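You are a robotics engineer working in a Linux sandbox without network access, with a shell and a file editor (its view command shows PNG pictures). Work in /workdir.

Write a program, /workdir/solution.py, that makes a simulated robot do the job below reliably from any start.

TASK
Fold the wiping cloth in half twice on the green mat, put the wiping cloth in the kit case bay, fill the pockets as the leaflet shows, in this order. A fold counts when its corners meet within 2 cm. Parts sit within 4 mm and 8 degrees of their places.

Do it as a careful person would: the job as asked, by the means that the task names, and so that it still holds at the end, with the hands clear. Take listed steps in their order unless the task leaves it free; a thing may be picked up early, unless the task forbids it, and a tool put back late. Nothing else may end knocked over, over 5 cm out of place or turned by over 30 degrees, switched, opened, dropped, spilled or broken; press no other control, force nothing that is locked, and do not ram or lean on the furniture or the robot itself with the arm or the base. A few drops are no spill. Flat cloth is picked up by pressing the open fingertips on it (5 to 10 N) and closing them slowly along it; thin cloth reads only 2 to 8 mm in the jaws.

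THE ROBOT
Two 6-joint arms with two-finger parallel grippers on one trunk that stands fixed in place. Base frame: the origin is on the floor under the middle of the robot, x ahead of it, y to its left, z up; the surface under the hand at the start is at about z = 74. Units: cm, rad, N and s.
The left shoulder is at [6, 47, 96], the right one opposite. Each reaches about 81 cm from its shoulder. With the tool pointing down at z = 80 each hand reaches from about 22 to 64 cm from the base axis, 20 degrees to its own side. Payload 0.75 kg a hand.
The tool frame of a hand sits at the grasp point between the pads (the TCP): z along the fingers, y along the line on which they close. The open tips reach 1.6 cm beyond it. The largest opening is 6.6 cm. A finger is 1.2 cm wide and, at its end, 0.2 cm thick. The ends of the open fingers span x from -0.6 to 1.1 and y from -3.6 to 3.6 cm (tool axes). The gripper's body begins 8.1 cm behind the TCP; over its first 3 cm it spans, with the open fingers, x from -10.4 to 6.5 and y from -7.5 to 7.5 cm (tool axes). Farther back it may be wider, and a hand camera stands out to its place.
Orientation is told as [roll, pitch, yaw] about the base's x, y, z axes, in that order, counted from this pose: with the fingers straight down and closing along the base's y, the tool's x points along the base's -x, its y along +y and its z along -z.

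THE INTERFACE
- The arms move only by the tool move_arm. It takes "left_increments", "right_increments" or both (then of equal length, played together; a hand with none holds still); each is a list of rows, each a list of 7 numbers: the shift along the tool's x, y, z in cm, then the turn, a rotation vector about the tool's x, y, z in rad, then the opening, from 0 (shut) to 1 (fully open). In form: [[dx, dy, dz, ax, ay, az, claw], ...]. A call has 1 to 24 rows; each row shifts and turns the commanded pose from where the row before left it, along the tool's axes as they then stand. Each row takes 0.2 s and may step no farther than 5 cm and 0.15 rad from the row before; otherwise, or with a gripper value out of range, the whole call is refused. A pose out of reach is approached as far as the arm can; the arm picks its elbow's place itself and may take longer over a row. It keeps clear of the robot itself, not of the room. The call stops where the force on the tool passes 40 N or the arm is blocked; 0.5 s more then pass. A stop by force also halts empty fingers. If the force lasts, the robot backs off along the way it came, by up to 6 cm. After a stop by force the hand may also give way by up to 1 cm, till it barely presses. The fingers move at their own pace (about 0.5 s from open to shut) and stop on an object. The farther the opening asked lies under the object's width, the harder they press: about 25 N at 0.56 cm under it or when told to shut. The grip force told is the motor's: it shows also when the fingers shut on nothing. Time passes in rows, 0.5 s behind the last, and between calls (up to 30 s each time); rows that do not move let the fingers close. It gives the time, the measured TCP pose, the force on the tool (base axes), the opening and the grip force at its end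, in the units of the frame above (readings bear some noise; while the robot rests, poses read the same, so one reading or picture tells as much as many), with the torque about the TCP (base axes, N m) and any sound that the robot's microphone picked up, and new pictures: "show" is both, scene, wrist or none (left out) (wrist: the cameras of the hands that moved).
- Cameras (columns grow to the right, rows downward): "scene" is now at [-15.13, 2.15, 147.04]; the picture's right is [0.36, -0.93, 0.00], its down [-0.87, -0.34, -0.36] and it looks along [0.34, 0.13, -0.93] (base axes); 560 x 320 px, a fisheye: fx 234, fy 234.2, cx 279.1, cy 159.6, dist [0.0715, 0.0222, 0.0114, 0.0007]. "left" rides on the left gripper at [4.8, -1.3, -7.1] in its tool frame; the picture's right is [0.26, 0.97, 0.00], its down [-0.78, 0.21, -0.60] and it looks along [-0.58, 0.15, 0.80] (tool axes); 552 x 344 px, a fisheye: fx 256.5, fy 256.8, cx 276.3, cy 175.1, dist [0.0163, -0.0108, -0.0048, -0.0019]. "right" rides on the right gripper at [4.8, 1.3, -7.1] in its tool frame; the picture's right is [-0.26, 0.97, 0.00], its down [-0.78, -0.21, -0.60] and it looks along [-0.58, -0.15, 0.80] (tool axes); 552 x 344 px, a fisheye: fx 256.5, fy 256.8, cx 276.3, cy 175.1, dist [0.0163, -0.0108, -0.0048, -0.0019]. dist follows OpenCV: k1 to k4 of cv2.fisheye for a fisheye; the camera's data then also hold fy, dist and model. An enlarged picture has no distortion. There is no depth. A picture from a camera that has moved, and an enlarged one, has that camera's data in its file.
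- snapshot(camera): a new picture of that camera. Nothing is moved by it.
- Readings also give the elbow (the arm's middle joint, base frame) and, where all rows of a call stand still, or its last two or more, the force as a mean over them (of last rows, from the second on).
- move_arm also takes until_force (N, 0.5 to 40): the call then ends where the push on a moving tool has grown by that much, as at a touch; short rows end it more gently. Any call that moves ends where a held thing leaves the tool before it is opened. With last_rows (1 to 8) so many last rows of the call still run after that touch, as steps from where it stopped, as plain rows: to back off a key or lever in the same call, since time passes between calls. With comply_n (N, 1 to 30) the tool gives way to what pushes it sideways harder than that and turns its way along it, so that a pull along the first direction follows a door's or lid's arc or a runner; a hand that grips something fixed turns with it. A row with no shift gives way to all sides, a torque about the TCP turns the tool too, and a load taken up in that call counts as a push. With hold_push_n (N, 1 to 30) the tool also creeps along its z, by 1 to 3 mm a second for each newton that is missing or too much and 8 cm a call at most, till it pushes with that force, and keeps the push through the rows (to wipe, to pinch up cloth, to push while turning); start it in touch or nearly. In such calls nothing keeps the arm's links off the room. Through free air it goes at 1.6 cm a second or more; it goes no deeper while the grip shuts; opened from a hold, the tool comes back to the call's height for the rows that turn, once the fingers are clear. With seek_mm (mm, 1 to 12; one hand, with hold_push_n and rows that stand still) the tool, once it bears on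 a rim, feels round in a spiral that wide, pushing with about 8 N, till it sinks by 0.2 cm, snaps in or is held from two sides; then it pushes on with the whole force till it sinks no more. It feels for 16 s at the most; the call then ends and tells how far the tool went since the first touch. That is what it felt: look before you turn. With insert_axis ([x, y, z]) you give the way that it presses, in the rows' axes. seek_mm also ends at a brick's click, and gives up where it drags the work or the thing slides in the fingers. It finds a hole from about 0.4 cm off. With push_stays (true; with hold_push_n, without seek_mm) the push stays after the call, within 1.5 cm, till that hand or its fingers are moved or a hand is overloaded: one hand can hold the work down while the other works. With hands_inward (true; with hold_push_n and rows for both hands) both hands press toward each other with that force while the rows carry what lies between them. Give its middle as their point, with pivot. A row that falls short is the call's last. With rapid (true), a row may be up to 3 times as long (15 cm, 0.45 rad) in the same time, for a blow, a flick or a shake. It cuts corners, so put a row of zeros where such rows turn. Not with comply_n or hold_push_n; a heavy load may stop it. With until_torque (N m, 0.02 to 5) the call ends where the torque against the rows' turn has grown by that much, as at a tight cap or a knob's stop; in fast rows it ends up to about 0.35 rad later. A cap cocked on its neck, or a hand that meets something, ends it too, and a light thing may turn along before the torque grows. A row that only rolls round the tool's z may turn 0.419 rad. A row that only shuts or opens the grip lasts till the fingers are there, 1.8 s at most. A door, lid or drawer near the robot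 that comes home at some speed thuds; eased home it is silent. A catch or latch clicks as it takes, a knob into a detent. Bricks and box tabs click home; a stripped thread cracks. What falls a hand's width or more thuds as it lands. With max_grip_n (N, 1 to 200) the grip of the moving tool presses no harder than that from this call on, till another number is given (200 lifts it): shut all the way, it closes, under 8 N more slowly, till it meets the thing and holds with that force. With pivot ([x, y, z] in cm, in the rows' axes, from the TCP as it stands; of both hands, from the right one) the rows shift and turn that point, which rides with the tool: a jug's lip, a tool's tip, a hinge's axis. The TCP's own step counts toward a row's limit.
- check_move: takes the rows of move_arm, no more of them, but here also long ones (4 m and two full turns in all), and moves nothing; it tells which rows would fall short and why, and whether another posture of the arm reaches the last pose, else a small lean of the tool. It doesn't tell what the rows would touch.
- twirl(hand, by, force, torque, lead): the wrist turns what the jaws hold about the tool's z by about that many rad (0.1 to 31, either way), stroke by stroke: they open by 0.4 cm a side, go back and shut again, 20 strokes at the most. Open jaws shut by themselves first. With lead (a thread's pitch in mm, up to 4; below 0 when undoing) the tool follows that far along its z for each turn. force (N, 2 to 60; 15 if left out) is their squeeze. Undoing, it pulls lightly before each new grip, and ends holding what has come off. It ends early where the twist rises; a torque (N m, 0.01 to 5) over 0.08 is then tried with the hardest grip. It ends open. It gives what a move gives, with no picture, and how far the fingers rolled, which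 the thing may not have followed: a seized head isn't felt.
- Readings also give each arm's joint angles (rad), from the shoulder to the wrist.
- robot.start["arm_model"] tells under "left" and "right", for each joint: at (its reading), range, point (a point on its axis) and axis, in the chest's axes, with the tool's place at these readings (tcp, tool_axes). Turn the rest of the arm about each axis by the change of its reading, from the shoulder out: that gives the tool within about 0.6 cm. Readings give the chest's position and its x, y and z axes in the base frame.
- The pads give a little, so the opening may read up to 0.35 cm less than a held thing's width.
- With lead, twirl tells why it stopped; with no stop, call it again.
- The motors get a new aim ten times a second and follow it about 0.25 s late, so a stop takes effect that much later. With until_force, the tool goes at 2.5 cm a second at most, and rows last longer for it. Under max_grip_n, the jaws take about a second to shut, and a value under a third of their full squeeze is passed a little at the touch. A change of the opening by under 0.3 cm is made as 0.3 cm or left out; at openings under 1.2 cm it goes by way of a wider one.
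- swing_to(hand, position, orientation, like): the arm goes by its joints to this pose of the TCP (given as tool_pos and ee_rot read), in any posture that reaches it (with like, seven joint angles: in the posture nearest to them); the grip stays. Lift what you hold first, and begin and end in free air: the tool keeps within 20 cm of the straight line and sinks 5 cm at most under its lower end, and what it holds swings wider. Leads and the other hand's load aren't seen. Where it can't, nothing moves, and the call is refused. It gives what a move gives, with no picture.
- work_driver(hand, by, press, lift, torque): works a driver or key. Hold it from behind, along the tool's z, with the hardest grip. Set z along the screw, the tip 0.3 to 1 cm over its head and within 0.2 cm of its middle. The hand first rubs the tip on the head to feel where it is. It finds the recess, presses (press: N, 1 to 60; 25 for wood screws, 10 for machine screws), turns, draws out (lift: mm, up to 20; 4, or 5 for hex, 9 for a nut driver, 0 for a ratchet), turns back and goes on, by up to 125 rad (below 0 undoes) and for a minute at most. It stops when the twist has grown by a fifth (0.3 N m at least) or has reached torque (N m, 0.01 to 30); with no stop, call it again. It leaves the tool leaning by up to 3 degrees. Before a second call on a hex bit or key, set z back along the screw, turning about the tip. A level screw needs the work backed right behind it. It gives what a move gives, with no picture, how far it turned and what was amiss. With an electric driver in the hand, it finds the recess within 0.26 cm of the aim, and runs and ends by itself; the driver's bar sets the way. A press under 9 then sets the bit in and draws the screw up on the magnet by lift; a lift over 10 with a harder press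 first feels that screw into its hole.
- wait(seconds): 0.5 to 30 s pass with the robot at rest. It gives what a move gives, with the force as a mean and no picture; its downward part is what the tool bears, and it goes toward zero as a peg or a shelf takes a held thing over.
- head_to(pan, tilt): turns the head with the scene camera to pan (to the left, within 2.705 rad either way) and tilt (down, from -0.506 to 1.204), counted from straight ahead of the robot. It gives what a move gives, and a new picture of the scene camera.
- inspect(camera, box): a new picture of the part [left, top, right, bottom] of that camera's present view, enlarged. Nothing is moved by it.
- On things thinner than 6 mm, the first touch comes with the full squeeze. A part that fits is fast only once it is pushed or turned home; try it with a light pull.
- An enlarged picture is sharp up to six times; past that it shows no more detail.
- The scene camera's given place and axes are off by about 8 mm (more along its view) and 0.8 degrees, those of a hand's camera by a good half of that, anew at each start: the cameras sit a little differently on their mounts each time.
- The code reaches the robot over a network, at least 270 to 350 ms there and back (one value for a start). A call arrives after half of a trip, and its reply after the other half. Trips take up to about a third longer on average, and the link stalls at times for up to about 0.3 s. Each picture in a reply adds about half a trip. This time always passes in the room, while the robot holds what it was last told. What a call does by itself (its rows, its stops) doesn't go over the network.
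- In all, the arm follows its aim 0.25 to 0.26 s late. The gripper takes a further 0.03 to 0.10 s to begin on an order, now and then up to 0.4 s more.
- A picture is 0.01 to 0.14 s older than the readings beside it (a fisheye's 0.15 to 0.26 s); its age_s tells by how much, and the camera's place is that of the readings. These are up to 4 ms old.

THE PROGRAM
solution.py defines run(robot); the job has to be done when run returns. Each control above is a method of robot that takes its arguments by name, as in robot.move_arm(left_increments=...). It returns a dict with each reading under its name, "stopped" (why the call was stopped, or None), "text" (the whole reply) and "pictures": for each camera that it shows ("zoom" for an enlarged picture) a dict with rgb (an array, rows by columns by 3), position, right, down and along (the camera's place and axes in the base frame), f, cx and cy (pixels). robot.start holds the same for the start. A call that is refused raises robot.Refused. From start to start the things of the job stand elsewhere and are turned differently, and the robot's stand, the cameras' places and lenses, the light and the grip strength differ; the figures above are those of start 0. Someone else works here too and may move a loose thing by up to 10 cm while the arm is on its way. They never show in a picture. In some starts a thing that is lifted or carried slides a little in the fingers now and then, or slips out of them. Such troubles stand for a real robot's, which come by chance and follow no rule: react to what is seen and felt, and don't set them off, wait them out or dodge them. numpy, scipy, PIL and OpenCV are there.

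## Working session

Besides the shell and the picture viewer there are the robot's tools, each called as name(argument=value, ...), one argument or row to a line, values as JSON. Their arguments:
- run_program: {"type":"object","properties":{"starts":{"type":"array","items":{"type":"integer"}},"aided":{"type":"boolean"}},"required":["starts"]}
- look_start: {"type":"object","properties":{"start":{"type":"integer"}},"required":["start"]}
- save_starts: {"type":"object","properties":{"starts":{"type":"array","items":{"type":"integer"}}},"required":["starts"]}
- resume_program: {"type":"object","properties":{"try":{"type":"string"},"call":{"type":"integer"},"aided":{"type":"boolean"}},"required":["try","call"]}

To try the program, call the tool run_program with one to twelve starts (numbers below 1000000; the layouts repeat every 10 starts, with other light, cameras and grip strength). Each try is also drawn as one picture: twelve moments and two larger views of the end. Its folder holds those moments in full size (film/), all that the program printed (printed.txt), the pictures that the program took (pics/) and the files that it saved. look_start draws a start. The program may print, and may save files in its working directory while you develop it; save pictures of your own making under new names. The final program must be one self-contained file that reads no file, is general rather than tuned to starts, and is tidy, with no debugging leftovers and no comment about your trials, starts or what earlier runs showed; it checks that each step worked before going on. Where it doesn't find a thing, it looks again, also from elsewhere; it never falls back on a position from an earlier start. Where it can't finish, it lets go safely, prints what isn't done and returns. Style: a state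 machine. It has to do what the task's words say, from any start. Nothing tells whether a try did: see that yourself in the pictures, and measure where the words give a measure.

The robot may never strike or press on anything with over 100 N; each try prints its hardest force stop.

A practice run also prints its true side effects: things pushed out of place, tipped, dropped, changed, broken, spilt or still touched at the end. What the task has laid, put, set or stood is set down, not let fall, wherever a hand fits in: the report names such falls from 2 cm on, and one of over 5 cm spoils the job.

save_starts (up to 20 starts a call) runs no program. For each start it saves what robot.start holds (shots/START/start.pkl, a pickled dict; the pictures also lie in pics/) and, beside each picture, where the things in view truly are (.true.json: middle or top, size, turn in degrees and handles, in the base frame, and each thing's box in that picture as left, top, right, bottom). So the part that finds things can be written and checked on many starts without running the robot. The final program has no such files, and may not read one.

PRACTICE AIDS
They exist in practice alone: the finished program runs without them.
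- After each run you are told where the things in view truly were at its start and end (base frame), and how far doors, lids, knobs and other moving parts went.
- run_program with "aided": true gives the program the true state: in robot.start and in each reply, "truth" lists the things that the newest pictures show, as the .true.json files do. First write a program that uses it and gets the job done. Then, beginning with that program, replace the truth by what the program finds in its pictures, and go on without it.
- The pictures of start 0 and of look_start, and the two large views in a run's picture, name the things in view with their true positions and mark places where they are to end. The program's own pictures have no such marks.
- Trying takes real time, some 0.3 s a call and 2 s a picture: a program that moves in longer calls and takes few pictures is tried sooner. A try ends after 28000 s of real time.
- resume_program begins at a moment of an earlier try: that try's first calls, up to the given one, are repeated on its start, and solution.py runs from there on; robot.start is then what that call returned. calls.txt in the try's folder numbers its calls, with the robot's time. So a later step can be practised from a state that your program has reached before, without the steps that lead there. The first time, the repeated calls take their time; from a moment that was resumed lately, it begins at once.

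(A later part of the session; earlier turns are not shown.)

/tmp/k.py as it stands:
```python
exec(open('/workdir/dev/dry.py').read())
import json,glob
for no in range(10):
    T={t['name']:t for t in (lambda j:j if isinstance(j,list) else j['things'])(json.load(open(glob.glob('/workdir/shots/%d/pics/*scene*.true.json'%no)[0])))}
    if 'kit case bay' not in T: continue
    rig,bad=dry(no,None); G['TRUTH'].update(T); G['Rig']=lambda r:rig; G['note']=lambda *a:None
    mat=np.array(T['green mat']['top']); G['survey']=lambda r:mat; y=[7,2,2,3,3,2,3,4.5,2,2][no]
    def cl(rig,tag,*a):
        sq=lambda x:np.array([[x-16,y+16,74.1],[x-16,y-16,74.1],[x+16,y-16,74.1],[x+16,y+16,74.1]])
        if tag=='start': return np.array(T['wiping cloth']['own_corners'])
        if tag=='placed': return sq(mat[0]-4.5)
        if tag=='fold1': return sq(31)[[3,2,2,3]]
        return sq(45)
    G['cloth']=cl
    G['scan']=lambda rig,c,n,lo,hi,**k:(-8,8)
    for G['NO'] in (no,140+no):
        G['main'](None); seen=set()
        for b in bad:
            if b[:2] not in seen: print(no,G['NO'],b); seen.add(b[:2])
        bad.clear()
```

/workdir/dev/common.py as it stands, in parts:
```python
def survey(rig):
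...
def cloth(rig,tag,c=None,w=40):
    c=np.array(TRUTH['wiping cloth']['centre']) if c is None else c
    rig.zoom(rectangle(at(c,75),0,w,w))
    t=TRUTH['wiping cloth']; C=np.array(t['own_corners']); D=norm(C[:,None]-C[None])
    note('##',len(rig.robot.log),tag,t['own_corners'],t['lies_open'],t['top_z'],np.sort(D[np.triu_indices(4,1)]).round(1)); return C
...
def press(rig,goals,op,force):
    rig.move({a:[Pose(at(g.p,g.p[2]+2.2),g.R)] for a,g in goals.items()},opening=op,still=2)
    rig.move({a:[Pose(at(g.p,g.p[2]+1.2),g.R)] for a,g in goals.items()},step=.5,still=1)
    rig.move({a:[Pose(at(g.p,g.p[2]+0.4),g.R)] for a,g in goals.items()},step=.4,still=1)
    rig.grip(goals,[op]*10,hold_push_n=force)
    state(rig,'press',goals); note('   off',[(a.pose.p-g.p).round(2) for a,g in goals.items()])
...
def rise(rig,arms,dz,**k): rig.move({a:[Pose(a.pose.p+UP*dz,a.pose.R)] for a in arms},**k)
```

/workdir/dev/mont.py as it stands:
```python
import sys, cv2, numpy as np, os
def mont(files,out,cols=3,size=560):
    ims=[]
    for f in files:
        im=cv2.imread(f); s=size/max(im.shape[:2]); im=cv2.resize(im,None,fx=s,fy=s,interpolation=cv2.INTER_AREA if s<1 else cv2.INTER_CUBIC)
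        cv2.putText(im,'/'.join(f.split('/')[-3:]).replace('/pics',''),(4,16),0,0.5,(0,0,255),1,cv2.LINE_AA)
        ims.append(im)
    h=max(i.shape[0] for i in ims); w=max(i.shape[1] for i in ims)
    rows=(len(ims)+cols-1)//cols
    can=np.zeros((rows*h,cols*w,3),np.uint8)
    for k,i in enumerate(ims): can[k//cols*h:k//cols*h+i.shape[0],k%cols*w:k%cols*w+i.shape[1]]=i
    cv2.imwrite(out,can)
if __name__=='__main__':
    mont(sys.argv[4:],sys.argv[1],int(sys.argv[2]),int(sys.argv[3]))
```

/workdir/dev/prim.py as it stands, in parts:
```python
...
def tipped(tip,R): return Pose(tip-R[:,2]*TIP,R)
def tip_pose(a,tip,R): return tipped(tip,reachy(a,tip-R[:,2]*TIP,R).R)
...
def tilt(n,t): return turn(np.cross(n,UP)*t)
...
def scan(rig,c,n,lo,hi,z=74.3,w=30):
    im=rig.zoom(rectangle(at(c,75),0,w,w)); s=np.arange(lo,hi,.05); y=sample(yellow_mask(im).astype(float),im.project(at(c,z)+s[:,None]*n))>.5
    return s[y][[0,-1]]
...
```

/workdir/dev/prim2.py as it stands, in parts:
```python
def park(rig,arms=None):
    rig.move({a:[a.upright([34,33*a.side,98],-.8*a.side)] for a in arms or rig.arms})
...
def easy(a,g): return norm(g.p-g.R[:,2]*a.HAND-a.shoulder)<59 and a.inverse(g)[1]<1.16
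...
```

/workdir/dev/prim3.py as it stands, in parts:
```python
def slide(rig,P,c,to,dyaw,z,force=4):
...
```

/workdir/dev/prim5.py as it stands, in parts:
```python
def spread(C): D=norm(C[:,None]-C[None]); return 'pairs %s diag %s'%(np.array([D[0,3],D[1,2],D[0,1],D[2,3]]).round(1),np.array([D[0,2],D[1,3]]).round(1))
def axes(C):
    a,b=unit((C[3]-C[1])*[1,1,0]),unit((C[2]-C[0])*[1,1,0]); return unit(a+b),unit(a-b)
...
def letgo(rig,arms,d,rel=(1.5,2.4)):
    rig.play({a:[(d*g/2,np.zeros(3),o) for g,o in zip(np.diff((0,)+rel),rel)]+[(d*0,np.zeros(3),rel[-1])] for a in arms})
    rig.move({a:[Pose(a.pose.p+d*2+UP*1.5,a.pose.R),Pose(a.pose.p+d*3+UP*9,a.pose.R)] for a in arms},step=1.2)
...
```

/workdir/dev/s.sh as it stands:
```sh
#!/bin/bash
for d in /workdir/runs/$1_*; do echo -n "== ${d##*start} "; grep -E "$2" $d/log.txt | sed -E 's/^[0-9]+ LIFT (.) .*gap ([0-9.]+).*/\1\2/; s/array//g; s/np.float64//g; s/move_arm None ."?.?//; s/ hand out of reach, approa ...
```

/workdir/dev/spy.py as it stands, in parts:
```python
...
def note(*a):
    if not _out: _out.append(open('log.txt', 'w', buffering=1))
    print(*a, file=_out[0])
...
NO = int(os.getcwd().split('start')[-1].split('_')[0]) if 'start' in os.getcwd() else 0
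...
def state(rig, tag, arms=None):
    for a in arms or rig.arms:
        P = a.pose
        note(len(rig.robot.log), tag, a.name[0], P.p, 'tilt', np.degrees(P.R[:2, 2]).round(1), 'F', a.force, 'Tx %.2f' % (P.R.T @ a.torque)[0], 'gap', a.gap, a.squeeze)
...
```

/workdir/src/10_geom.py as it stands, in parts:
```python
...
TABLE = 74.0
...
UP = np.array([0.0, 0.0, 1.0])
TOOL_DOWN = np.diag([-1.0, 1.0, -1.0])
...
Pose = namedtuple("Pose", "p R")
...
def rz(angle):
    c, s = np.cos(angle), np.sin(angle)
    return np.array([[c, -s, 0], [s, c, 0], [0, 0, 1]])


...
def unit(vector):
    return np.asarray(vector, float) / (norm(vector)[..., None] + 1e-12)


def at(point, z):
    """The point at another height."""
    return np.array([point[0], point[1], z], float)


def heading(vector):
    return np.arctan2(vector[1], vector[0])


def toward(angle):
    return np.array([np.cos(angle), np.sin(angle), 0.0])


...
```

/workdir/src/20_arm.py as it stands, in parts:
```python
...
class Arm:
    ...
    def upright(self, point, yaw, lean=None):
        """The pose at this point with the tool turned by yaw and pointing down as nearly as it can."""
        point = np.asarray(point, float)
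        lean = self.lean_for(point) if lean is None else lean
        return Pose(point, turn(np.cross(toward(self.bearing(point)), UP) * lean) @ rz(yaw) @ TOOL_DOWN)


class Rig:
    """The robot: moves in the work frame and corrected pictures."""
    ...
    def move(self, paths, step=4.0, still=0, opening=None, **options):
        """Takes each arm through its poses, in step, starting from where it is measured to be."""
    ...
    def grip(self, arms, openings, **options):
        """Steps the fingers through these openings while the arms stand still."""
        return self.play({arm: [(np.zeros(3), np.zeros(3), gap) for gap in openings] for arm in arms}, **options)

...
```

View /workdir/view/m.png

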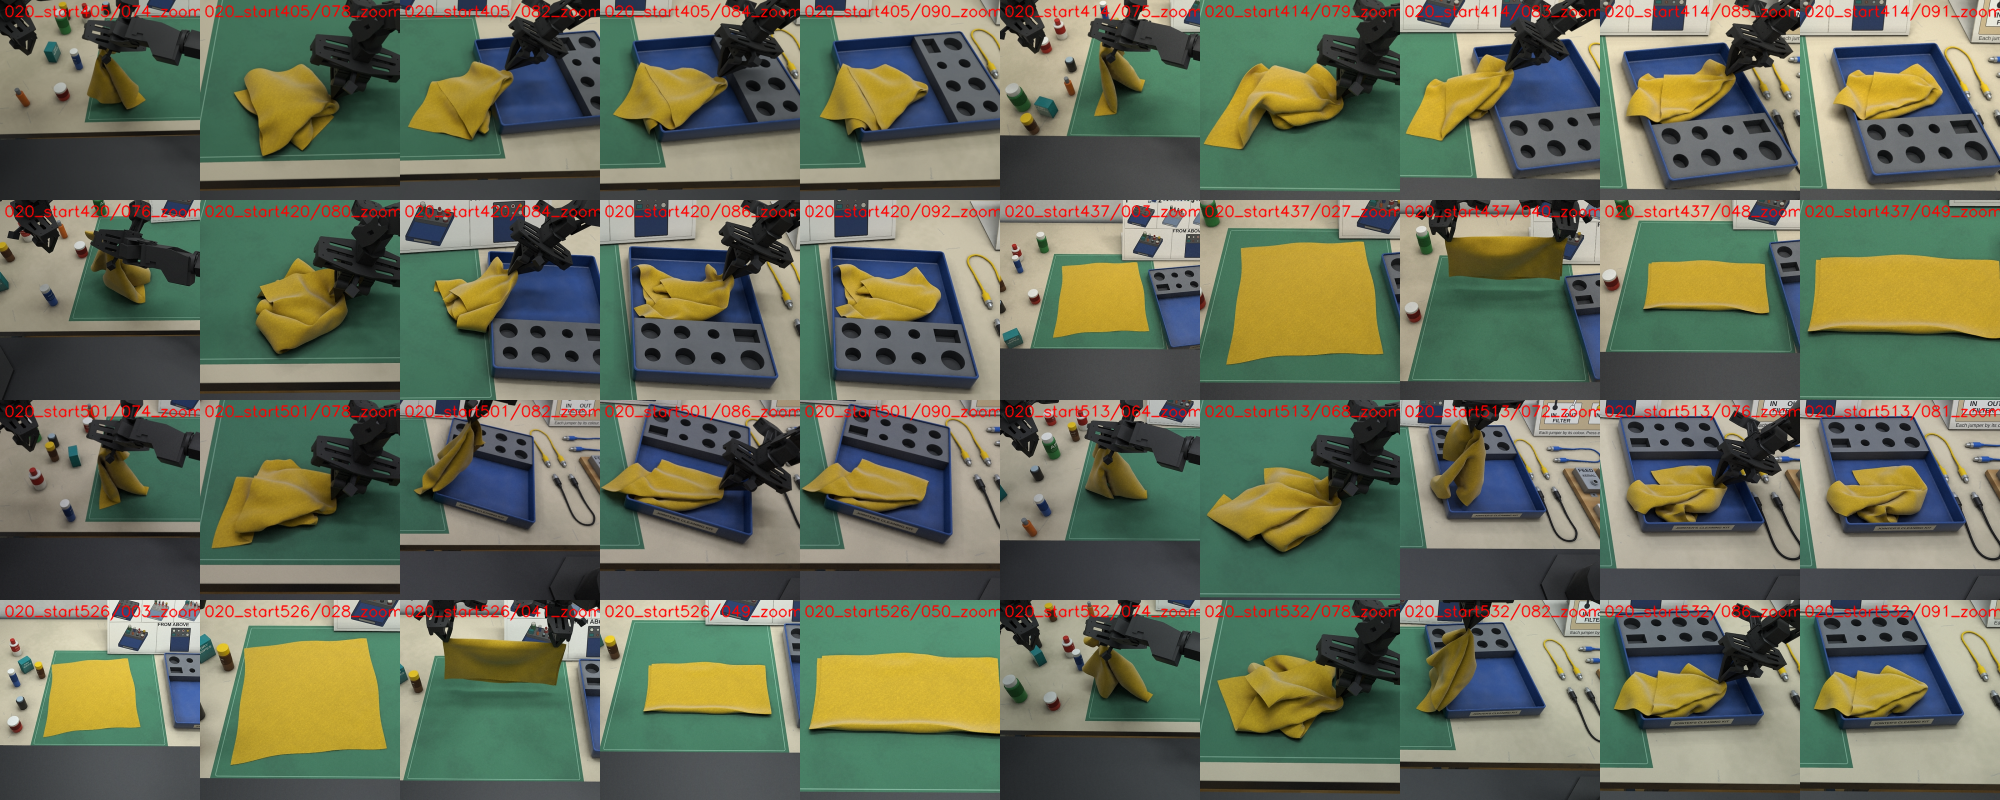

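```bash
cd /workdir && cat > dev/prim6.py <<'E'
def leaned(a,tip,yaw,least):
    "level closing line; leans outward about it"
    out=toward(yaw); out=out*np.sign(out[1])*a.side
    for lean in np.arange(least,.9,.02):
        R=tilt(-out,lean)@rz(yaw)@TOOL_DOWN
        if easy(a,tipped(tip,R)) and easy(a,tipped(tip+UP*5,R)): break
    return R
def gather(rig,G,op,force,step=.5):
    n=int((op-1.3)/step)
    if not rig.grip(G,list(np.linspace(op,1.3,n+1)[1:])+[0,0,0,0],hold_push_n=force): rig.grip(G,[0]*4,hold_push_n=force)
    state(rig,'shut',G)
def hang_lay(rig,T,Rs,d,dyaw,end,thick,deep,tag,lead=.4,over=3,shrink=.99):
    m=np.mean(list(T.values()),0); H=16.2-deep
    def pose(p,h,t=1,lean=0): return {a:tip_pose(a,at(p+rz(dyaw*t)@(T[a]-m)*shrink,TABLE+thick+h),tilt(d,-lean)@rz(dyaw*t)@Rs[a]) for a in T}
    def path(*ps): return {a:[p[a] for p in ps] for a in T}
    rig.move(path(pose(m,7,0)),step=1.5,still=1); state(rig,'LIFT',T); cloth(rig,'lift'+tag,m,36)
    if min(a.gap for a in T)<.1: return None
    end=end-d*deep; s=end-d*(H+over)
    rig.move(path(pose(m,H+4,0)),step=2)
    rig.move(path(*[pose(m+(s-m)*t,H+4,t) for t in np.linspace(0,1,5)]),step=2,still=3)
    C=cloth(rig,'hang'+tag,at(s,82)+[6,0,0],50); note('HANG'+tag,spread(C))
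    rig.move(path(pose(s,H+.8),pose(end-d*(H-2),H-2.5,1,lead*.2),pose(end-d*(H/2),H/2,1,lead*.7),pose(end-d*2,2.5,1,lead),pose(end,1.0,1,lead)),step=1.2,still=1); state(rig,'laid',T)
    return True
def away(rig): rig.move({a:[Pose(at(a.pose.p+[3,8*a.side,0],94),a.pose.R),a.upright([34,33*a.side,98],-.8*a.side)] for a in rig.arms})
def first_fold(rig,mat,Y,X=42):
    L,R=rig.arms
    rig.move({a:[a.upright([34,33*a.side,98],-1.2*a.side)] for a in rig.arms})
    C=cloth(rig,'start'); c=C.mean(0); x,y=axes(C)
    if c[0]>45: slide(rig,{a:c+y*a.side*12 for a in rig.arms},c,[mat[0]-4.5,Y],-heading(x),74.15); park(rig); C=cloth(rig,'placed',c,44); c=C.mean(0); x,y=axes(C)
    d=np.array([-1.,0,0]); T={a:at(c+y*a.side*14.1,74.15) for a in rig.arms}
    G={a:tipped(T[a],leaned(a,T[a],heading(x)-1.571*a.side,0)) for a in T}
    rig.move({a:[Pose(at(g.p,84),g.R)] for a,g in G.items()},opening=4.3); press(rig,G,4.3,6); gather(rig,G,4.3,6)
    if not hang_lay(rig,T,{a:G[a].R for a in G},d,-heading(x),np.array([X-8,Y,0]),.15,1.85,'1'): return
    letgo(rig,rig.arms,d); away(rig)
    c=np.array([X,Y,74]); C=cloth(rig,'fold1',c,44); note('MISS1',(C[3]-C[0])[:2],(C[2]-C[1])[:2])
    y=unit((C[0]+C[3]-C[1]-C[2])*[1,1,0]); c=C.mean(0)-np.cross(y,UP)*8
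    slide(rig,{a:c+y*a.side*11 for a in rig.arms},c,[max(mat[0]-5.5,40),Y],-heading(y)-.13,74.3,4); park(rig)
    C=cloth(rig,'turned',c,44); note('MISS1',(C[3]-C[0])[:2],(C[2]-C[1])[:2]); return C
E
cat > dev/e18.py <<'E'
def main(robot):
    rig=Rig(robot); mat=survey(rig); L,R=rig.arms; v=NO//10%10
    inset,force=[(1.0,12),(2.0,12),(1.0,20),(2.0,20)][v%4]; first=v//4%2; op=6.6; Y=[7,2,2,3,3,2,3,4.5,2,2][NO%10]; note('VAR',inset,force,first)
    C=first_fold(rig,mat,Y)
    if C is None: return
    x=unit((C[0]+C[3]-C[1]-C[2])*[1,1,0]); y=np.cross(UP,x); c=C.mean(0); lo,hi=scan(rig,c,y,-4,22,z=74.3,w=44); note('edges',lo,hi)
    T={R:at(c+y*(lo+inset),74.35),L:at(c+y*(hi-1.8),74.35)}
    G={a:tipped(T[a],leaned(a,T[a],heading(x)+1.571*a.side,.22)) for a in T}; note('lean',[np.degrees(np.arccos(-g.R[2,2])).round() for g in G.values()])
    rig.move({a:[a.upright([38,a.side*25,97],0),Pose(at(g.p+y*a.side*8,90),g.R),Pose(at(g.p,82),g.R)] for a,g in G.items()},opening=op)
    if first:
        g={L:G[L]}; press(rig,g,op,force); gather(rig,g,op,force); rise(rig,[L],3.5,step=1,still=1); cloth(rig,'tent',c,36)
        g={R:G[R]}; press(rig,g,op,force); gather(rig,g,op,force)
    else: press(rig,G,op,force); gather(rig,G,op,force)
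    d=np.array([-1.,0,0])
    if not hang_lay(rig,T,{a:G[a].R for a in G},d,-heading(x),np.array([max(mat[0]-19,29),Y,0]),.35,2.9,'2',lead=.3,shrink=1): return
    letgo(rig,rig.arms,d,(1.8,2.8)); rig.move({a:[Pose(at(a.pose.p+[3,10*a.side,0],94),a.pose.R),a.upright([36,30*a.side,98],0),a.upright([34,33*a.side,98],-.8*a.side)] for a in rig.arms})
    C=cloth(rig,'fold2',np.array([38,Y,74]),30); note('MISS2',(C-C.mean(0))[:,:2].round(1).tolist(),spread(C))
E
dev/build.sh dev/common.py dev/prim.py dev/prim2.py dev/prim3.py dev/prim5.py dev/prim6.py dev/e18.py
python3 - <<'E'
s=open('/tmp/k.py').read()
s=s.replace("        return sq(45)\n","        X=max(mat[0]-5.5,40); return np.array([[X+16,y-8,74.1],[X-16,y-8,74.1],[X-16,y-8,74.1],[X+16,y-8,74.1]])\n").replace("sq(31)[[3","sq(34)[[3").replace(":(-8,8)",":(0,16)")
open('/tmp/k.py','w').write(s)
E
python3 /tmp/k.py | head -20
```

```text
built
0 0 ('left', 39, [29.0, 14.0, 78.0], [-1.0, 0.4, 2.2, 0.5, 0.3, -3.0])
0 140 ('left', 86, [29.0, 14.0, 78.0], [-1.0, 0.4, 2.2, 0.5, 0.3, -3.0])
1 1 ('left', 39, [29.0, 9.0, 78.0], [-1.1, 0.5, 2.0, 0.4, 0.4, -3.0])
1 141 ('left', 86, [29.0, 9.0, 78.0], [-1.1, 0.5, 2.0, 0.4, 0.4, -3.0])
2 2 ('left', 39, [29.0, 9.0, 78.0], [-1.1, 0.5, 2.0, 0.4, 0.4, -3.0])
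2 142 ('left', 86, [29.0, 9.0, 78.0], [-1.1, 0.5, 2.0, 0.4, 0.4, -3.0])
3 3 ('left', 32, [29.0, 10.0, 77.0], [-1.1, 0.5, 2.0, 0.5, 0.3, -3.0])
3 3 ('right', 32, [28.0, -4.0, 78.0], [1.2, 0.6, 1.8, -0.4, 0.5, 3.0])
3 143 ('left', 72, [29.0, 10.0, 77.0], [-1.1, 0.5, 2.0, 0.5, 0.3, -3.0])
3 143 ('right', 72, [28.0, -4.0, 78.0], [1.2, 0.6, 1.8, -0.4, 0.5, 3.0])
4 4 ('left', 39, [29.0, 10.0, 77.0], [-1.1, 0.5, 2.0, 0.5, 0.3, -3.0])
4 4 ('right', 39, [28.0, -4.0, 78.0], [1.2, 0.6, 1.8, -0.4, 0.5, 3.0])
4 144 ('left', 86, [29.0, 10.0, 77.0], [-1.1, 0.5, 2.0, 0.5, 0.3, -3.0])
4 144 ('right', 86, [28.0, -4.0, 78.0], [1.2, 0.6, 1.8, -0.4, 0.5, 3.0])
5 5 ('left', 39, [29.0, 9.0, 78.0], [-1.1, 0.5, 2.0, 0.4, 0.4, -3.0])
5 145 ('left', 86, [29.0, 9.0, 78.0], [-1.1, 0.5, 2.0, 0.4, 0.4, -3.0])
6 6 ('left', 32, [29.0, 10.0, 77.0], [-1.1, 0.5, 2.0, 0.5, 0.3, -3.0])
6 6 ('right', 32, [28.0, -4.0, 78.0], [1.2, 0.6, 1.8, -0.4, 0.5, 3.0])
6 146 ('left', 72, [29.0, 10.0, 77.0], [-1.1, 0.5, 2.0, 0.5, 0.3, -3.0])
6 146 ('right', 72, [28.0, -4.0, 78.0], [1.2, 0.6, 1.8, -0.4, 0.5, 3.0])
```

```bash
cd /workdir && sed -i "s/max(mat\[0\]-19,29),Y,0\]),.35,2.9,'2',lead=.3/max(mat[0]-18,30),Y,0]),.35,2.9,'2',lead=.1/" dev/e18.py && dev/build.sh dev/common.py dev/prim.py dev/prim2.py dev/prim3.py dev/prim5.py dev/prim6.py dev/e18.py && python3 /tmp/k.py | head
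```

```text
built
```

run_program(
  starts=[605,611,620,637,644,653,666,672,708,749],
  aided=true,
)

```text
start 605: the program ran to its end; ended at 65 s after 39 calls; force stops 0; side effects: kit cloth is still touched; picture: runs/021_start605/film.png
truly, at the start (base frame, cm): wiping cloth middle [51.0, 3.8, 74.1], its own corners [[34.1, 20.3, 74.1], [34.7, -12.0, 74.1], [67.0, -12.0, 74.1], [66.4, 20.3, 74.1]], 100% lying open; green mat top [48.5, 0.0, 74.0], turned -90.0 degrees; kit case bay top [45.5, -30.7, 74.4], turned -175.0 degrees; kit case middle [46.0, -36.5, 76.0], turned -175.0 degrees; air duster can middle [63.5, 35.6, 78.8], turned 47.0 degrees; swab tube middle [46.2, 27.2, 78.2], turned -122.0 degrees; solvent bottle middle [68.9, 28.1, 78.2], turned 156.0 degrees; grease stick middle [70.5, 36.7, 77.7], turned -84.0 degrees; wipes box middle [50.7, 36.4, 76.9], turned 174.0 degrees; ferrule cleaner middle [32.7, 40.3, 78.0], turned -67.0 degrees; eye loupe middle [73.7, 21.3, 76.5], turned -116.0 degrees; dust cap pot middle [35.1, 29.7, 76.5], turned 148.0 degrees
truly, at the end (base frame, cm): wiping cloth middle [45.0, -0.6, 74.6], its own corners [[30.0, 17.0, 74.1], [30.4, -15.4, 74.1], [56.0, -18.6, 74.1], [62.0, 13.2, 74.1]], 93% lying open; green mat top [48.5, 0.0, 74.0], turned -90.0 degrees; kit case bay top [45.5, -30.7, 74.4], turned -175.0 degrees; kit case middle [46.0, -36.5, 76.0], turned -175.0 degrees; air duster can middle [63.5, 35.6, 78.8], turned 47.0 degrees; swab tube middle [46.2, 27.2, 78.2], turned -122.0 degrees; solvent bottle middle [68.9, 28.1, 78.2], turned 156.0 degrees; wipes box middle [50.7, 36.4, 76.9], turned 174.0 degrees; ferrule cleaner middle [32.7, 40.3, 78.0], turned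 -67.0 degrees; eye loupe middle [73.7, 21.3, 76.5], turned -116.0 degrees; dust cap pot middle [35.1, 29.7, 76.5], turned 148.0 degrees; leaflet middle [80.3, -11.2, 87.3], turned -92.0 degrees; black coax plug middle [42.7, -56.6, 74.7], turned 86.0 degrees

start 611: the program ran to its end; ended at 164 s after 74 calls; force stops 0; side effects: none; picture: runs/021_start611/film.png
truly, at the start (base frame, cm): wiping cloth middle [48.6, -0.1, 74.1], its own corners [[30.6, 15.3, 74.1], [33.2, -16.9, 74.1], [65.5, -14.9, 74.1], [62.9, 17.3, 74.1]], 100% lying open; green mat top [48.5, 0.0, 74.0], turned -90.0 degrees; kit case bay top [41.4, -34.6, 74.4], turned -110.0 degrees; kit case middle [46.9, -36.6, 76.0], turned -110.0 degrees; air duster can middle [58.2, 45.7, 78.8], turned 67.0 degrees; swab tube middle [27.6, 26.1, 78.2], turned 11.0 degrees; solvent bottle middle [38.5, 38.1, 78.2], turned -166.0 degrees; grease stick middle [49.1, 36.4, 77.7], turned -159.0 degrees; wipes box middle [48.0, 29.0, 76.9], turned 17.0 degrees; ferrule cleaner middle [68.4, 27.1, 78.0], turned -70.0 degrees; eye loupe middle [55.3, 38.1, 76.5], turned -148.0 degrees; dust cap pot middle [63.0, 27.1, 76.5], turned -57.0 degrees
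truly, at the end (base frame, cm): wiping cloth middle [36.4, 2.6, 74.6], its own corners [[45.2, -5.1, 74.1], [43.5, -4.3, 74.3], [42.8, -5.7, 74.2], [43.3, -5.1, 74.6]], 27% lying open; green mat top [48.5, 0.0, 74.0], turned -90.0 degrees; kit case bay top [41.4, -34.6, 74.4], turned -110.0 degrees; kit case middle [46.9, -36.6, 76.0], turned -110.0 degrees; swab tube middle [27.6, 26.1, 78.2], turned 11.0 degrees; solvent bottle middle [38.5, 38.1, 78.2], turned -166.0 degrees; grease stick middle [49.1, 36.4, 77.7], turned -159.0 degrees; wipes box middle [48.0, 29.0, 76.9], turned 17.0 degrees; ferrule cleaner middle [68.4, 27.1, 78.0], turned -70.0 degrees; eye loupe middle [55.3, 38.1, 76.5], turned -148.0 degrees; dust cap pot middle [63.0, 27.1, 76.5], turned -57.0 degrees; black coax plug middle [42.7, -56.6, 74.7], turned 86.0 degrees; black coax jumper middle [34.1, -59.0, 74.3]; yellow coax plug middle [50.3, -56.6, 74.7], turned -93.0 degrees; black coax plug middle [42.7, -61.4, 74.7], turned 85.0 degrees; yellow coax plug middle [50.3, -61.4, 74.7], turned -91.0 degrees

start 620: the program ran to its end; ended at 140 s after 65 calls; force stops 0; side effects: kit cloth is still touched; picture: runs/021_start620/film.png
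truly, at the start (base frame, cm): wiping cloth middle [48.6, 9.9, 74.1], its own corners [[30.6, 25.3, 74.1], [33.3, -6.9, 74.1], [65.5, -4.9, 74.1], [62.9, 27.3, 74.1]], 100% lying open; green mat top [48.5, 10.0, 74.0], turned -90.0 degrees; kit case bay top [52.5, -25.8, 74.4], turned 86.0 degrees; kit case middle [46.6, -25.3, 76.0], turned 86.0 degrees; air duster can middle [72.6, 31.2, 78.8], turned -16.0 degrees; swab tube middle [32.3, 37.9, 78.2], turned -21.0 degrees; solvent bottle middle [58.7, 54.7, 78.2], turned -72.0 degrees; grease stick middle [49.1, 57.6, 77.7], turned 135.0 degrees; wipes box middle [37.7, 56.0, 76.9], turned -66.0 degrees; ferrule cleaner middle [59.5, 42.1, 78.0], turned 2.0 degrees; eye loupe middle [31.7, 58.3, 76.5], turned 137.0 degrees; dust cap pot middle [51.2, 33.6, 76.5], turned 147.0 degrees; leaflet middle [77.6, -9.1, 87.3], turned -85.0 degrees
truly, at the end (base frame, cm): wiping cloth middle [42.2, 7.9, 74.8], its own corners [[56.3, -1.0, 74.1], [28.4, 1.2, 74.1], [28.7, 0.4, 74.1], [54.3, -1.2, 74.1]], 45% lying open; green mat top [48.5, 10.0, 74.0], turned -90.0 degrees; kit case bay top [52.5, -25.8, 74.4], turned 86.0 degrees; kit case middle [46.6, -25.3, 76.0], turned 86.0 degrees; air duster can middle [72.6, 31.2, 78.8], turned -16.0 degrees; swab tube middle [32.3, 37.9, 78.2], turned -21.0 degrees; grease stick middle [49.1, 57.6, 77.7], turned 135.0 degrees; wipes box middle [37.7, 56.0, 76.9], turned -66.0 degrees; ferrule cleaner middle [59.5, 42.1, 78.0], turned 2.0 degrees; eye loupe middle [31.7, 58.3, 76.5], turned 137.0 degrees; dust cap pot middle [51.2, 33.6, 76.5], turned 147.0 degrees; leaflet middle [77.6, -9.1, 87.3], turned -85.0 degrees

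start 637: the program ran to its end; ended at 157 s after 66 calls; force stops 0; side effects: none; picture: runs/021_start637/film.png
truly, at the start (base frame, cm): wiping cloth middle [43.6, 4.9, 74.1], its own corners [[25.6, 20.3, 74.1], [28.3, -11.9, 74.1], [60.5, -9.9, 74.1], [57.9, 22.3, 74.1]], 100% lying open; green mat top [43.5, 5.0, 74.0], turned -90.0 degrees; kit case bay top [32.6, -28.9, 74.4], turned -83.0 degrees; kit case middle [38.4, -28.1, 76.0], turned -83.0 degrees; air duster can middle [67.7, 31.7, 78.8], turned 178.0 degrees; swab tube middle [55.0, 39.2, 78.2], turned 94.0 degrees; solvent bottle middle [62.0, 41.6, 78.2], turned -97.0 degrees; grease stick middle [45.6, 43.5, 77.7], turned -135.0 degrees; wipes box middle [23.9, 32.2, 76.9], turned 119.0 degrees; ferrule cleaner middle [22.7, 38.9, 78.0], turned 66.0 degrees; eye loupe middle [36.2, 40.8, 76.5], turned 111.0 degrees; dust cap pot middle [40.4, 29.4, 76.5], turned 153.0 degrees; leaflet middle [71.1, -24.4, 87.3], turned -90.0 degrees
truly, at the end (base frame, cm): wiping cloth middle [37.6, 5.5, 74.8], its own corners [[46.8, -2.2, 74.1], [45.5, -0.8, 74.1], [43.9, -2.4, 74.2], [44.4, -2.8, 74.2]], 27% lying open; green mat top [43.5, 5.0, 74.0], turned -90.0 degrees; kit case bay top [32.6, -28.9, 74.4], turned -83.0 degrees; kit case middle [38.4, -28.1, 76.0], turned -83.0 degrees; air duster can middle [67.7, 31.7, 78.8], turned 178.0 degrees; swab tube middle [55.0, 39.2, 78.2], turned 94.0 degrees; solvent bottle middle [62.0, 41.6, 78.2], turned -97.0 degrees; grease stick middle [45.6, 43.5, 77.7], turned -135.0 degrees; wipes box middle [23.9, 32.2, 76.9], turned 119.0 degrees; ferrule cleaner middle [22.7, 38.9, 78.0], turned 66.0 degrees; eye loupe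 middle [36.2, 40.8, 76.5], turned 111.0 degrees; dust cap pot middle [40.4, 29.4, 76.5], turned 153.0 degrees; black coax plug middle [37.7, -51.6, 74.7], turned 86.0 degrees; yellow coax plug middle [45.3, -51.6, 74.7], turned -93.0 degrees; black coax jumper middle [29.1, -54.0, 74.3]; black coax plug middle [37.7, -56.4, 74.7], turned 85.0 degrees

start 644: the program ran to its end; ended at 176 s after 81 calls; force stops 0; side effects: none; picture: runs/021_start644/film.png
truly, at the start (base frame, cm): wiping cloth middle [47.5, 5.6, 74.1], its own corners [[28.5, 19.8, 74.1], [33.4, -12.2, 74.1], [65.4, -8.0, 74.4], [60.6, 24.0, 74.1]], 100% lying open; green mat top [43.5, 5.0, 74.0], turned -90.0 degrees; kit case bay top [45.4, -33.8, 74.4], turned 98.0 degrees; kit case middle [39.6, -34.6, 76.0], turned 98.0 degrees; air duster can middle [30.9, 41.7, 78.8], turned 116.0 degrees; swab tube middle [68.7, 23.4, 78.2], turned -51.0 degrees; solvent bottle middle [59.3, 37.6, 78.2], turned 132.0 degrees; grease stick middle [23.5, 36.2, 77.7], turned 58.0 degrees; wipes box middle [29.0, 33.7, 76.9], turned -106.0 degrees; ferrule cleaner middle [35.6, 28.7, 78.0], turned -95.0 degrees; eye loupe middle [44.8, 30.7, 76.5], turned 34.0 degrees; dust cap pot middle [52.9, 41.4, 76.5], turned 78.0 degrees
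truly, at the end (base frame, cm): wiping cloth middle [37.5, 5.7, 74.9], its own corners [[50.0, 4.3, 74.1], [47.3, 7.6, 74.1], [41.7, -2.8, 74.1], [43.4, -4.6, 74.1]], 31% lying open; green mat top [43.5, 5.0, 74.0], turned -90.0 degrees; kit case bay top [45.4, -33.8, 74.4], turned 98.0 degrees; kit case middle [39.6, -34.6, 76.0], turned 98.0 degrees; air duster can middle [30.9, 41.7, 78.8], turned 116.0 degrees; swab tube middle [68.7, 23.4, 78.2], turned -51.0 degrees; solvent bottle middle [59.3, 37.6, 78.2], turned 132.0 degrees; grease stick middle [23.5, 36.2, 77.7], turned 58.0 degrees; wipes box middle [29.0, 33.7, 76.9], turned -106.0 degrees; ferrule cleaner middle [35.6, 28.7, 78.0], turned -95.0 degrees; eye loupe middle [44.8, 30.7, 76.5], turned 34.0 degrees; dust cap pot middle [52.9, 41.4, 76.5], turned 78.0 degrees; black coax plug middle [37.7, -51.6, 74.7], turned 86.0 degrees; yellow coax plug middle [45.3, -51.6, 74.7], turned -93.0 degrees; black coax jumper middle [29.1, -54.0, 74.3]; black coax plug middle [37.7, -56.4, 74.7], turned 85.0 degrees

start 653: the program ran to its end; ended at 166 s after 73 calls; force stops 0; side effects: none; picture: runs/021_start653/film.png
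truly, at the start (base frame, cm): wiping cloth middle [39.8, 6.1, 74.1], its own corners [[24.3, 23.9, 74.1], [22.4, -8.4, 74.1], [54.5, -10.9, 74.1], [56.5, 21.3, 74.1]], 100% lying open; green mat top [43.5, 5.0, 74.0], turned -90.0 degrees; kit case bay top [40.2, -36.2, 74.4], turned -89.0 degrees; kit case middle [46.1, -36.2, 76.0], turned -89.0 degrees; air duster can middle [51.9, 37.9, 78.8], turned -20.0 degrees; swab tube middle [30.0, 34.2, 78.2], turned 108.0 degrees; solvent bottle middle [65.4, 30.3, 78.2], turned 106.0 degrees; grease stick middle [59.5, 32.1, 77.7], turned -95.0 degrees; wipes box middle [35.9, 50.6, 76.9], turned -119.0 degrees; ferrule cleaner middle [23.8, 36.1, 78.0], turned 35.0 degrees; eye loupe middle [42.4, 40.3, 76.5], turned 45.0 degrees; dust cap pot middle [68.0, 43.3, 76.5], turned 7.0 degrees; leaflet middle [75.2, -14.9, 87.3], turned -94.0 degrees
truly, at the end (base frame, cm): wiping cloth middle [36.7, 4.1, 74.6], its own corners [[44.0, -3.7, 74.5], [45.2, -1.9, 75.4], [45.9, -2.6, 74.1], [40.5, -4.4, 74.4]], 29% lying open; green mat top [43.5, 5.0, 74.0], turned -90.0 degrees; kit case bay top [40.2, -36.2, 74.4], turned -89.0 degrees; kit case middle [46.1, -36.2, 76.0], turned -89.0 degrees; air duster can middle [51.9, 37.9, 78.8], turned -20.0 degrees; swab tube middle [30.0, 34.2, 78.2], turned 108.0 degrees; solvent bottle middle [65.4, 30.3, 78.2], turned 106.0 degrees; grease stick middle [59.5, 32.1, 77.7], turned -95.0 degrees; wipes box middle [35.9, 50.6, 76.9], turned -119.0 degrees; ferrule cleaner middle [23.8, 36.1, 78.0], turned 35.0 degrees; eye loupe middle [42.4, 40.3, 76.5], turned 45.0 degrees; dust cap pot middle [68.0, 43.3, 76.5], turned 7.0 degrees; black coax plug middle [37.7, -51.6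, 74.7], turned 86.0 degrees; yellow coax plug middle [45.3, -51.6, 74.7], turned -93.0 degrees; black coax jumper middle [29.1, -54.0, 74.3]; black coax plug middle [37.7, -56.4, 74.7], turned 85.0 degrees

start 666: the program ran to its end; ended at 157 s after 73 calls; force stops 0; side effects: none; picture: runs/021_start666/film.png
truly, at the start (base frame, cm): wiping cloth middle [43.2, 8.7, 74.1], its own corners [[24.7, 23.4, 74.1], [28.5, -8.7, 74.1], [60.6, -5.5, 74.1], [56.8, 26.6, 74.1]], 100% lying open; green mat top [43.5, 5.0, 74.0], turned -90.0 degrees; kit case bay top [38.0, -32.7, 74.4], turned -91.0 degrees; kit case middle [43.9, -32.9, 76.0], turned -91.0 degrees; air duster can middle [29.5, 54.3, 78.8], turned -9.0 degrees; swab tube middle [46.2, 38.1, 78.2], turned -157.0 degrees; solvent bottle middle [63.3, 42.7, 78.2], turned -18.0 degrees; grease stick middle [50.5, 29.3, 77.7], turned -138.0 degrees; wipes box middle [54.2, 36.0, 76.9], turned -44.0 degrees; ferrule cleaner middle [27.6, 42.9, 78.0], turned -79.0 degrees; eye loupe middle [36.3, 33.0, 76.5], turned 168.0 degrees; dust cap pot middle [27.9, 32.9, 76.5], turned 120.0 degrees
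truly, at the end (base frame, cm): wiping cloth middle [36.3, 3.6, 74.8], its own corners [[44.3, -4.3, 74.1], [46.8, -0.1, 74.1], [45.0, -2.8, 74.2], [42.4, -4.2, 74.4]], 27% lying open; green mat top [43.5, 5.0, 74.0], turned -90.0 degrees; kit case bay top [38.0, -32.7, 74.4], turned -91.0 degrees; kit case middle [43.9, -32.9, 76.0], turned -91.0 degrees; air duster can middle [29.5, 54.3, 78.8], turned -9.0 degrees; swab tube middle [46.2, 38.1, 78.2], turned -157.0 degrees; solvent bottle middle [63.3, 42.7, 78.2], turned -18.0 degrees; grease stick middle [50.5, 29.3, 77.7], turned -138.0 degrees; wipes box middle [54.2, 36.0, 76.9], turned -44.0 degrees; ferrule cleaner middle [27.6, 42.9, 78.0], turned -79.0 degrees; eye loupe middle [36.3, 33.0, 76.5], turned 168.0 degrees; dust cap pot middle [27.9, 32.9, 76.5], turned 120.0 degrees; black coax plug middle [37.7, -51.6, 74.7], turned 86.0 degrees; yellow coax plug middle [45.3, -51.6, 74.7], turned -93.0 degrees; black coax jumper middle [29.1, -54.0, 74.3]; black coax plug middle [37.7, -56.4, 74.7], turned 85.0 degrees

start 672: the program ran to its end; ended at 179 s after 81 calls; force stops 0; side effects: none; picture: runs/021_start672/film.png
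truly, at the start (base frame, cm): wiping cloth middle [46.5, 2.5, 74.1], its own corners [[28.0, 17.2, 74.1], [31.8, -14.9, 74.1], [63.9, -11.6, 74.1], [60.1, 20.4, 74.1]], 100% lying open; green mat top [48.5, 0.0, 74.0], turned -90.0 degrees; kit case bay top [45.9, -32.7, 74.4], turned -87.0 degrees; kit case middle [51.8, -32.4, 76.0], turned -87.0 degrees; air duster can middle [33.8, 42.9, 78.8], turned 108.0 degrees; swab tube middle [44.9, 26.8, 78.2], turned 20.0 degrees; solvent bottle middle [50.8, 31.5, 78.2], turned 27.0 degrees; grease stick middle [67.6, 42.3, 77.7], turned 81.0 degrees; wipes box middle [47.7, 41.4, 76.9], turned -134.0 degrees; ferrule cleaner middle [68.7, 27.5, 78.0], turned 110.0 degrees; eye loupe middle [54.2, 44.1, 76.5], turned -32.0 degrees; dust cap pot middle [31.1, 31.9, 76.5], turned -146.0 degrees
truly, at the end (base frame, cm): wiping cloth middle [35.1, 2.8, 74.9], its own corners [[45.7, -3.9, 74.1], [39.8, -4.3, 74.3], [40.0, -4.9, 74.1], [44.2, -4.0, 74.3]], 26% lying open; green mat top [48.5, 0.0, 74.0], turned -90.0 degrees; kit case bay top [45.9, -32.7, 74.4], turned -87.0 degrees; kit case middle [51.8, -32.4, 76.0], turned -87.0 degrees; air duster can middle [33.8, 42.9, 78.8], turned 108.0 degrees; swab tube middle [44.9, 26.8, 78.2], turned 20.0 degrees; solvent bottle middle [50.8, 31.5, 78.2], turned 27.0 degrees; grease stick middle [67.6, 42.3, 77.7], turned 81.0 degrees; wipes box middle [47.7, 41.4, 76.9], turned -134.0 degrees; ferrule cleaner middle [68.7, 27.5, 78.0], turned 110.0 degrees; dust cap pot middle [31.1, 31.9, 76.5], turned -146.0 degrees; black coax plug middle [42.7, -56.6, 74.7], turned 86.0 degrees; black coax jumper middle [34.1, -59.0, 74.3]; yellow coax plug middle [50.3, -56.6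, 74.7], turned -93.0 degrees; black coax plug middle [42.7, -61.4, 74.7], turned 85.0 degrees; yellow coax plug middle [50.3, -61.4, 74.7], turned -91.0 degrees

start 708: the program ran to its end; ended at 174 s after 74 calls; force stops 0; side effects: none; picture: runs/021_start708/film.png
truly, at the start (base frame, cm): wiping cloth middle [48.6, -0.1, 74.1], its own corners [[30.6, 15.3, 74.1], [33.2, -16.9, 74.1], [65.5, -14.9, 74.1], [62.9, 17.3, 74.1]], 100% lying open; green mat top [48.5, 0.0, 74.0], turned -90.0 degrees; kit case bay top [41.8, -32.9, 74.4], turned -96.0 degrees; kit case middle [47.6, -33.5, 76.0], turned -96.0 degrees; air duster can middle [44.8, 29.6, 78.8], turned 157.0 degrees; swab tube middle [57.2, 37.9, 78.2], turned 38.0 degrees; solvent bottle middle [71.9, 23.8, 78.2], turned -29.0 degrees; grease stick middle [65.0, 27.0, 77.7], turned -102.0 degrees; wipes box middle [45.1, 46.9, 76.9], turned 16.0 degrees; ferrule cleaner middle [29.2, 33.0, 78.0], turned -178.0 degrees; eye loupe middle [36.5, 38.9, 76.5], turned -155.0 degrees; dust cap pot middle [30.0, 27.2, 76.5], turned 41.0 degrees
truly, at the end (base frame, cm): wiping cloth middle [38.6, 5.7, 74.9], its own corners [[51.5, 4.8, 74.1], [42.9, 7.5, 74.3], [43.1, -1.4, 74.1], [45.3, -3.6, 74.1]], 31% lying open; green mat top [48.5, 0.0, 74.0], turned -90.0 degrees; kit case bay top [41.8, -32.9, 74.4], turned -96.0 degrees; kit case middle [47.6, -33.5, 76.0], turned -96.0 degrees; air duster can middle [44.8, 29.6, 78.8], turned 157.0 degrees; swab tube middle [57.2, 37.9, 78.2], turned 38.0 degrees; solvent bottle middle [71.9, 23.8, 78.2], turned -29.0 degrees; grease stick middle [65.0, 27.0, 77.7], turned -102.0 degrees; wipes box middle [45.1, 46.9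, 76.9], turned 16.0 degrees; ferrule cleaner middle [29.2, 33.0, 78.0], turned -178.0 degrees; eye loupe middle [36.5, 38.9, 76.5], turned -155.0 degrees; dust cap pot middle [30.0, 27.2, 76.5], turned 41.0 degrees; black coax plug middle [42.7, -56.6, 74.7], turned 86.0 degrees; black coax jumper middle [34.1, -59.0, 74.3]; yellow coax plug middle [50.3, -56.6, 74.7], turned -93.0 degrees; black coax plug middle [42.7, -61.4, 74.7], turned 85.0 degrees

start 749: the program ran to its end; ended at 168 s after 73 calls; force stops 0; side effects: none; picture: runs/021_start749/film.png
truly, at the start (base frame, cm): wiping cloth middle [44.6, -0.9, 74.1], its own corners [[30.2, 17.8, 74.1], [26.3, -14.3, 74.1], [58.3, -18.8, 74.1], [62.2, 13.3, 74.1]], 100% lying open; green mat top [48.5, 0.0, 74.0], turned -90.0 degrees; kit case bay top [42.6, -38.0, 74.4], turned -76.0 degrees; kit case middle [48.4, -36.5, 76.0], turned -76.0 degrees; air duster can middle [40.0, 27.9, 78.8], turned 179.0 degrees; swab tube middle [34.0, 39.7, 78.2], turned -139.0 degrees; solvent bottle middle [31.2, 33.3, 78.2], turned 16.0 degrees; grease stick middle [50.8, 37.9, 77.7], turned -91.0 degrees; wipes box middle [58.6, 46.1, 76.9], turned -178.0 degrees; ferrule cleaner middle [54.2, 30.2, 78.0], turned -49.0 degrees; eye loupe middle [75.5, 21.2, 76.5], turned -29.0 degrees; dust cap pot middle [40.5, 35.8, 76.5], turned -48.0 degrees
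truly, at the end (base frame, cm): wiping cloth middle [38.9, 5.3, 74.7], its own corners [[49.4, 2.9, 74.2], [49.1, 3.3, 74.1], [48.1, -1.7, 74.5], [43.4, -4.1, 74.1]], 31% lying open; green mat top [48.5, 0.0, 74.0], turned -90.0 degrees; kit case bay top [42.6, -38.0, 74.4], turned -76.0 degrees; kit case middle [48.4, -36.5, 76.0], turned -76.0 degrees; air duster can middle [40.0, 27.9, 78.8], turned 179.0 degrees; swab tube middle [34.0, 39.7, 78.2], turned -139.0 degrees; solvent bottle middle [31.2, 33.3, 78.2], turned 16.0 degrees; grease stick middle [50.8, 37.9, 77.7], turned -91.0 degrees; ferrule cleaner middle [54.2, 30.2, 78.0], turned -49.0 degrees; eye loupe middle [75.5, 21.2, 76.5], turned -29.0 degrees; dust cap pot middle [40.5, 35.8, 76.5], turned -48.0 degrees; black coax plug middle [42.7, -56.6, 74.7], turned 86.0 degrees; black coax jumper middle [34.1, -59.0, 74.3]; yellow coax plug middle [50.3, -56.6, 74.7], turned -93.0 degrees; black coax plug middle [42.7, -61.4, 74.7], turned 85.0 degrees; yellow coax plug middle [50.3, -61.4, 74.7], turned -91.0 degrees
```

```bash
cd /workdir && dev/s.sh 021 "VAR|!!|LIFT|MISS|HANG2|Error|lean" 120; f=""; for s in 605 611 620 637 644 653 666 672 708 749; do f="$f $(ls runs/021_start$s/pics/*zoom.png | tail -3)"; done;  python3 dev/mont.py view/m.png 6 280 $f
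```

```text
== 605 VAR 1.0 12 0|l0.0|r0.21|
== 611 VAR 2.0 12 0|l0.23|r0.22|MISS1 [ 0.1 -0.8] [ 0.1 -0.8]|MISS1 [-0.9 -0.3] [-1.2 0.3]|lean [(13.0), (13.0)]|r0.33|l0.39|HANG2 pairs [2.3 1.3 1.5 3.3] diag [2.8 2.7]|MISS2 [[1.5, -0.1], [-0.2, 0.7], [-0.9, -0.7], [-0.4, -0.1]] pairs [2. 1.6 1.9 0.9] diag [2.5 0.9]|
== 620 VAR 1.0 20 0|l0.26|r0.26|MISS1 [ 0.2 -0.7] [ 0.4 -0.6]|MISS1 [-0.7 -0.2] [-0.8 -0.5]|lean [(13.0), (13.0)]| !! 64 move_arm stopped in row 6 (right hand): the held thing left the tool; the commanded pose is now the measured one |r0.0|l0.17|
== 637 VAR 2.0 20 0|l0.22|r0.2|MISS1 [ 0.1 -0.6] [ 0.3 -0.5]|MISS1 [-0.7 -0.2] [-1.3 0. ]|lean [(13.0), (13.0)]|r0.25|l0.28|HANG2 pairs [2.5 1.6 1. 3.5] diag [2.4 2.4]|MISS2 [[1.6, -0.2], [0.4, 1.2], [-1.2, -0.4], [-0.8, -0.8]] pairs [2.5 2.3 1.9 0.6] diag [2.9 2.3]|
== 644 VAR 1.0 12 1|l0.27|r0.27|MISS1 [-0.2 -0.3] [ 0.7 -0.1]|MISS1 [-0.5 0. ] [-0.9 -0.5]|lean [(13.0), (13.0)]|r0.59|l0.35|HANG2 pairs [11.6 9.6 1.9 2.5] diag [ 9.5 11.5]|MISS2 [[4.4, 3.2], [1.7, 6.5], [-3.9, -3.9], [-2.2, -5.7]] pairs [11.1 11.8 4.3 2.5] diag [10.9 12.8]|
== 653 VAR 2.0 12 1|l0.23|r0.21|MISS1 [ 0. -2.] [ 0.1 -3.5]|MISS1 [-2.2 -0.3] [-3.9 -1.1]|lean [(13.0), (13.0)]|r0.47|l0.3|HANG2 pairs [4.6 2.7 2. 9.1] diag [4.6 6.4]|MISS2 [[0.1, -0.6], [1.3, 1.2], [2.0, 0.5], [-3.4, -1.3]] pairs [3.6 1.6 2.3 5.7] diag [2.2 5.4]|
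== 666 VAR 1.0 20 1|l0.25|r0.25|MISS1 [ 0.3 -0.8] [ 0.5 -0.5]|MISS1 [-0.9 -0.5] [-1.3 -0.5]|lean [(13.0), (13.0)]|r0.4|l0.9|HANG2 pairs [2.6 2.5 4. 5.9] diag [3.8 6.2]|MISS2 [[-0.3, -1.5], [2.2, 2.7], [0.4, 0.0], [-2.2, -1.4]] pairs [1.9 3.2 4.9 3. ] diag [1.7 6. ]|
== 672 VAR 2.0 20 1|l0.22|r0.2|MISS1 [ 0.2 -0.3] [ 0.7 -0.1]|MISS1 [-0.3 -0.2] [-0.9 0.1]|lean [(13.0), (13.0)]|r0.48|l0.36|HANG2 pairs [1.9 1.2 4. 3.7] diag [4.1 3.2]|MISS2 [[3.3, 0.4], [-2.6, -0.0], [-2.4, -0.6], [1.8, 0.3]] pairs [1.5 0.7 5.9 4.3] diag [5.8 4.4]|
== 708 VAR 1.0 12 0|l0.23|r0.19|MISS1 [ 0. -1.1] [-0.4 -1. ]|MISS1 [-1.2 -0.1] [-1.8 1.2]|lean [(13.0), (13.0)]|r1.03|l0.38|HANG2 pairs [10.1 7.7 3.6 2.6] diag [8.7 9.7]|MISS2 [[5.8, 3.0], [-2.8, 5.7], [-2.6, -3.2], [-0.4, -5.4]] pairs [10.4 8.9 9. 3.1] diag [10.4 11.4]|
== 749 VAR 1.0 12 1|l0.22|r0.22|MISS1 [ 0.4 -0.8] [ 1.4 -0.6]|MISS1 [-0.9 -0.5] [-1.8 -1.2]|lean [(13.0), (13.0)]|r0.29|l0.29|HANG2 pairs [8.9 5.2 2.4 7.8] diag [ 3.7 11.1]|MISS2 [[1.9, 2.8], [1.6, 3.2], [0.6, -1.8], [-4.1, -4.2]] pairs [9.2 5.1 0.5 5.3] diag [4.8 9.3]|
```

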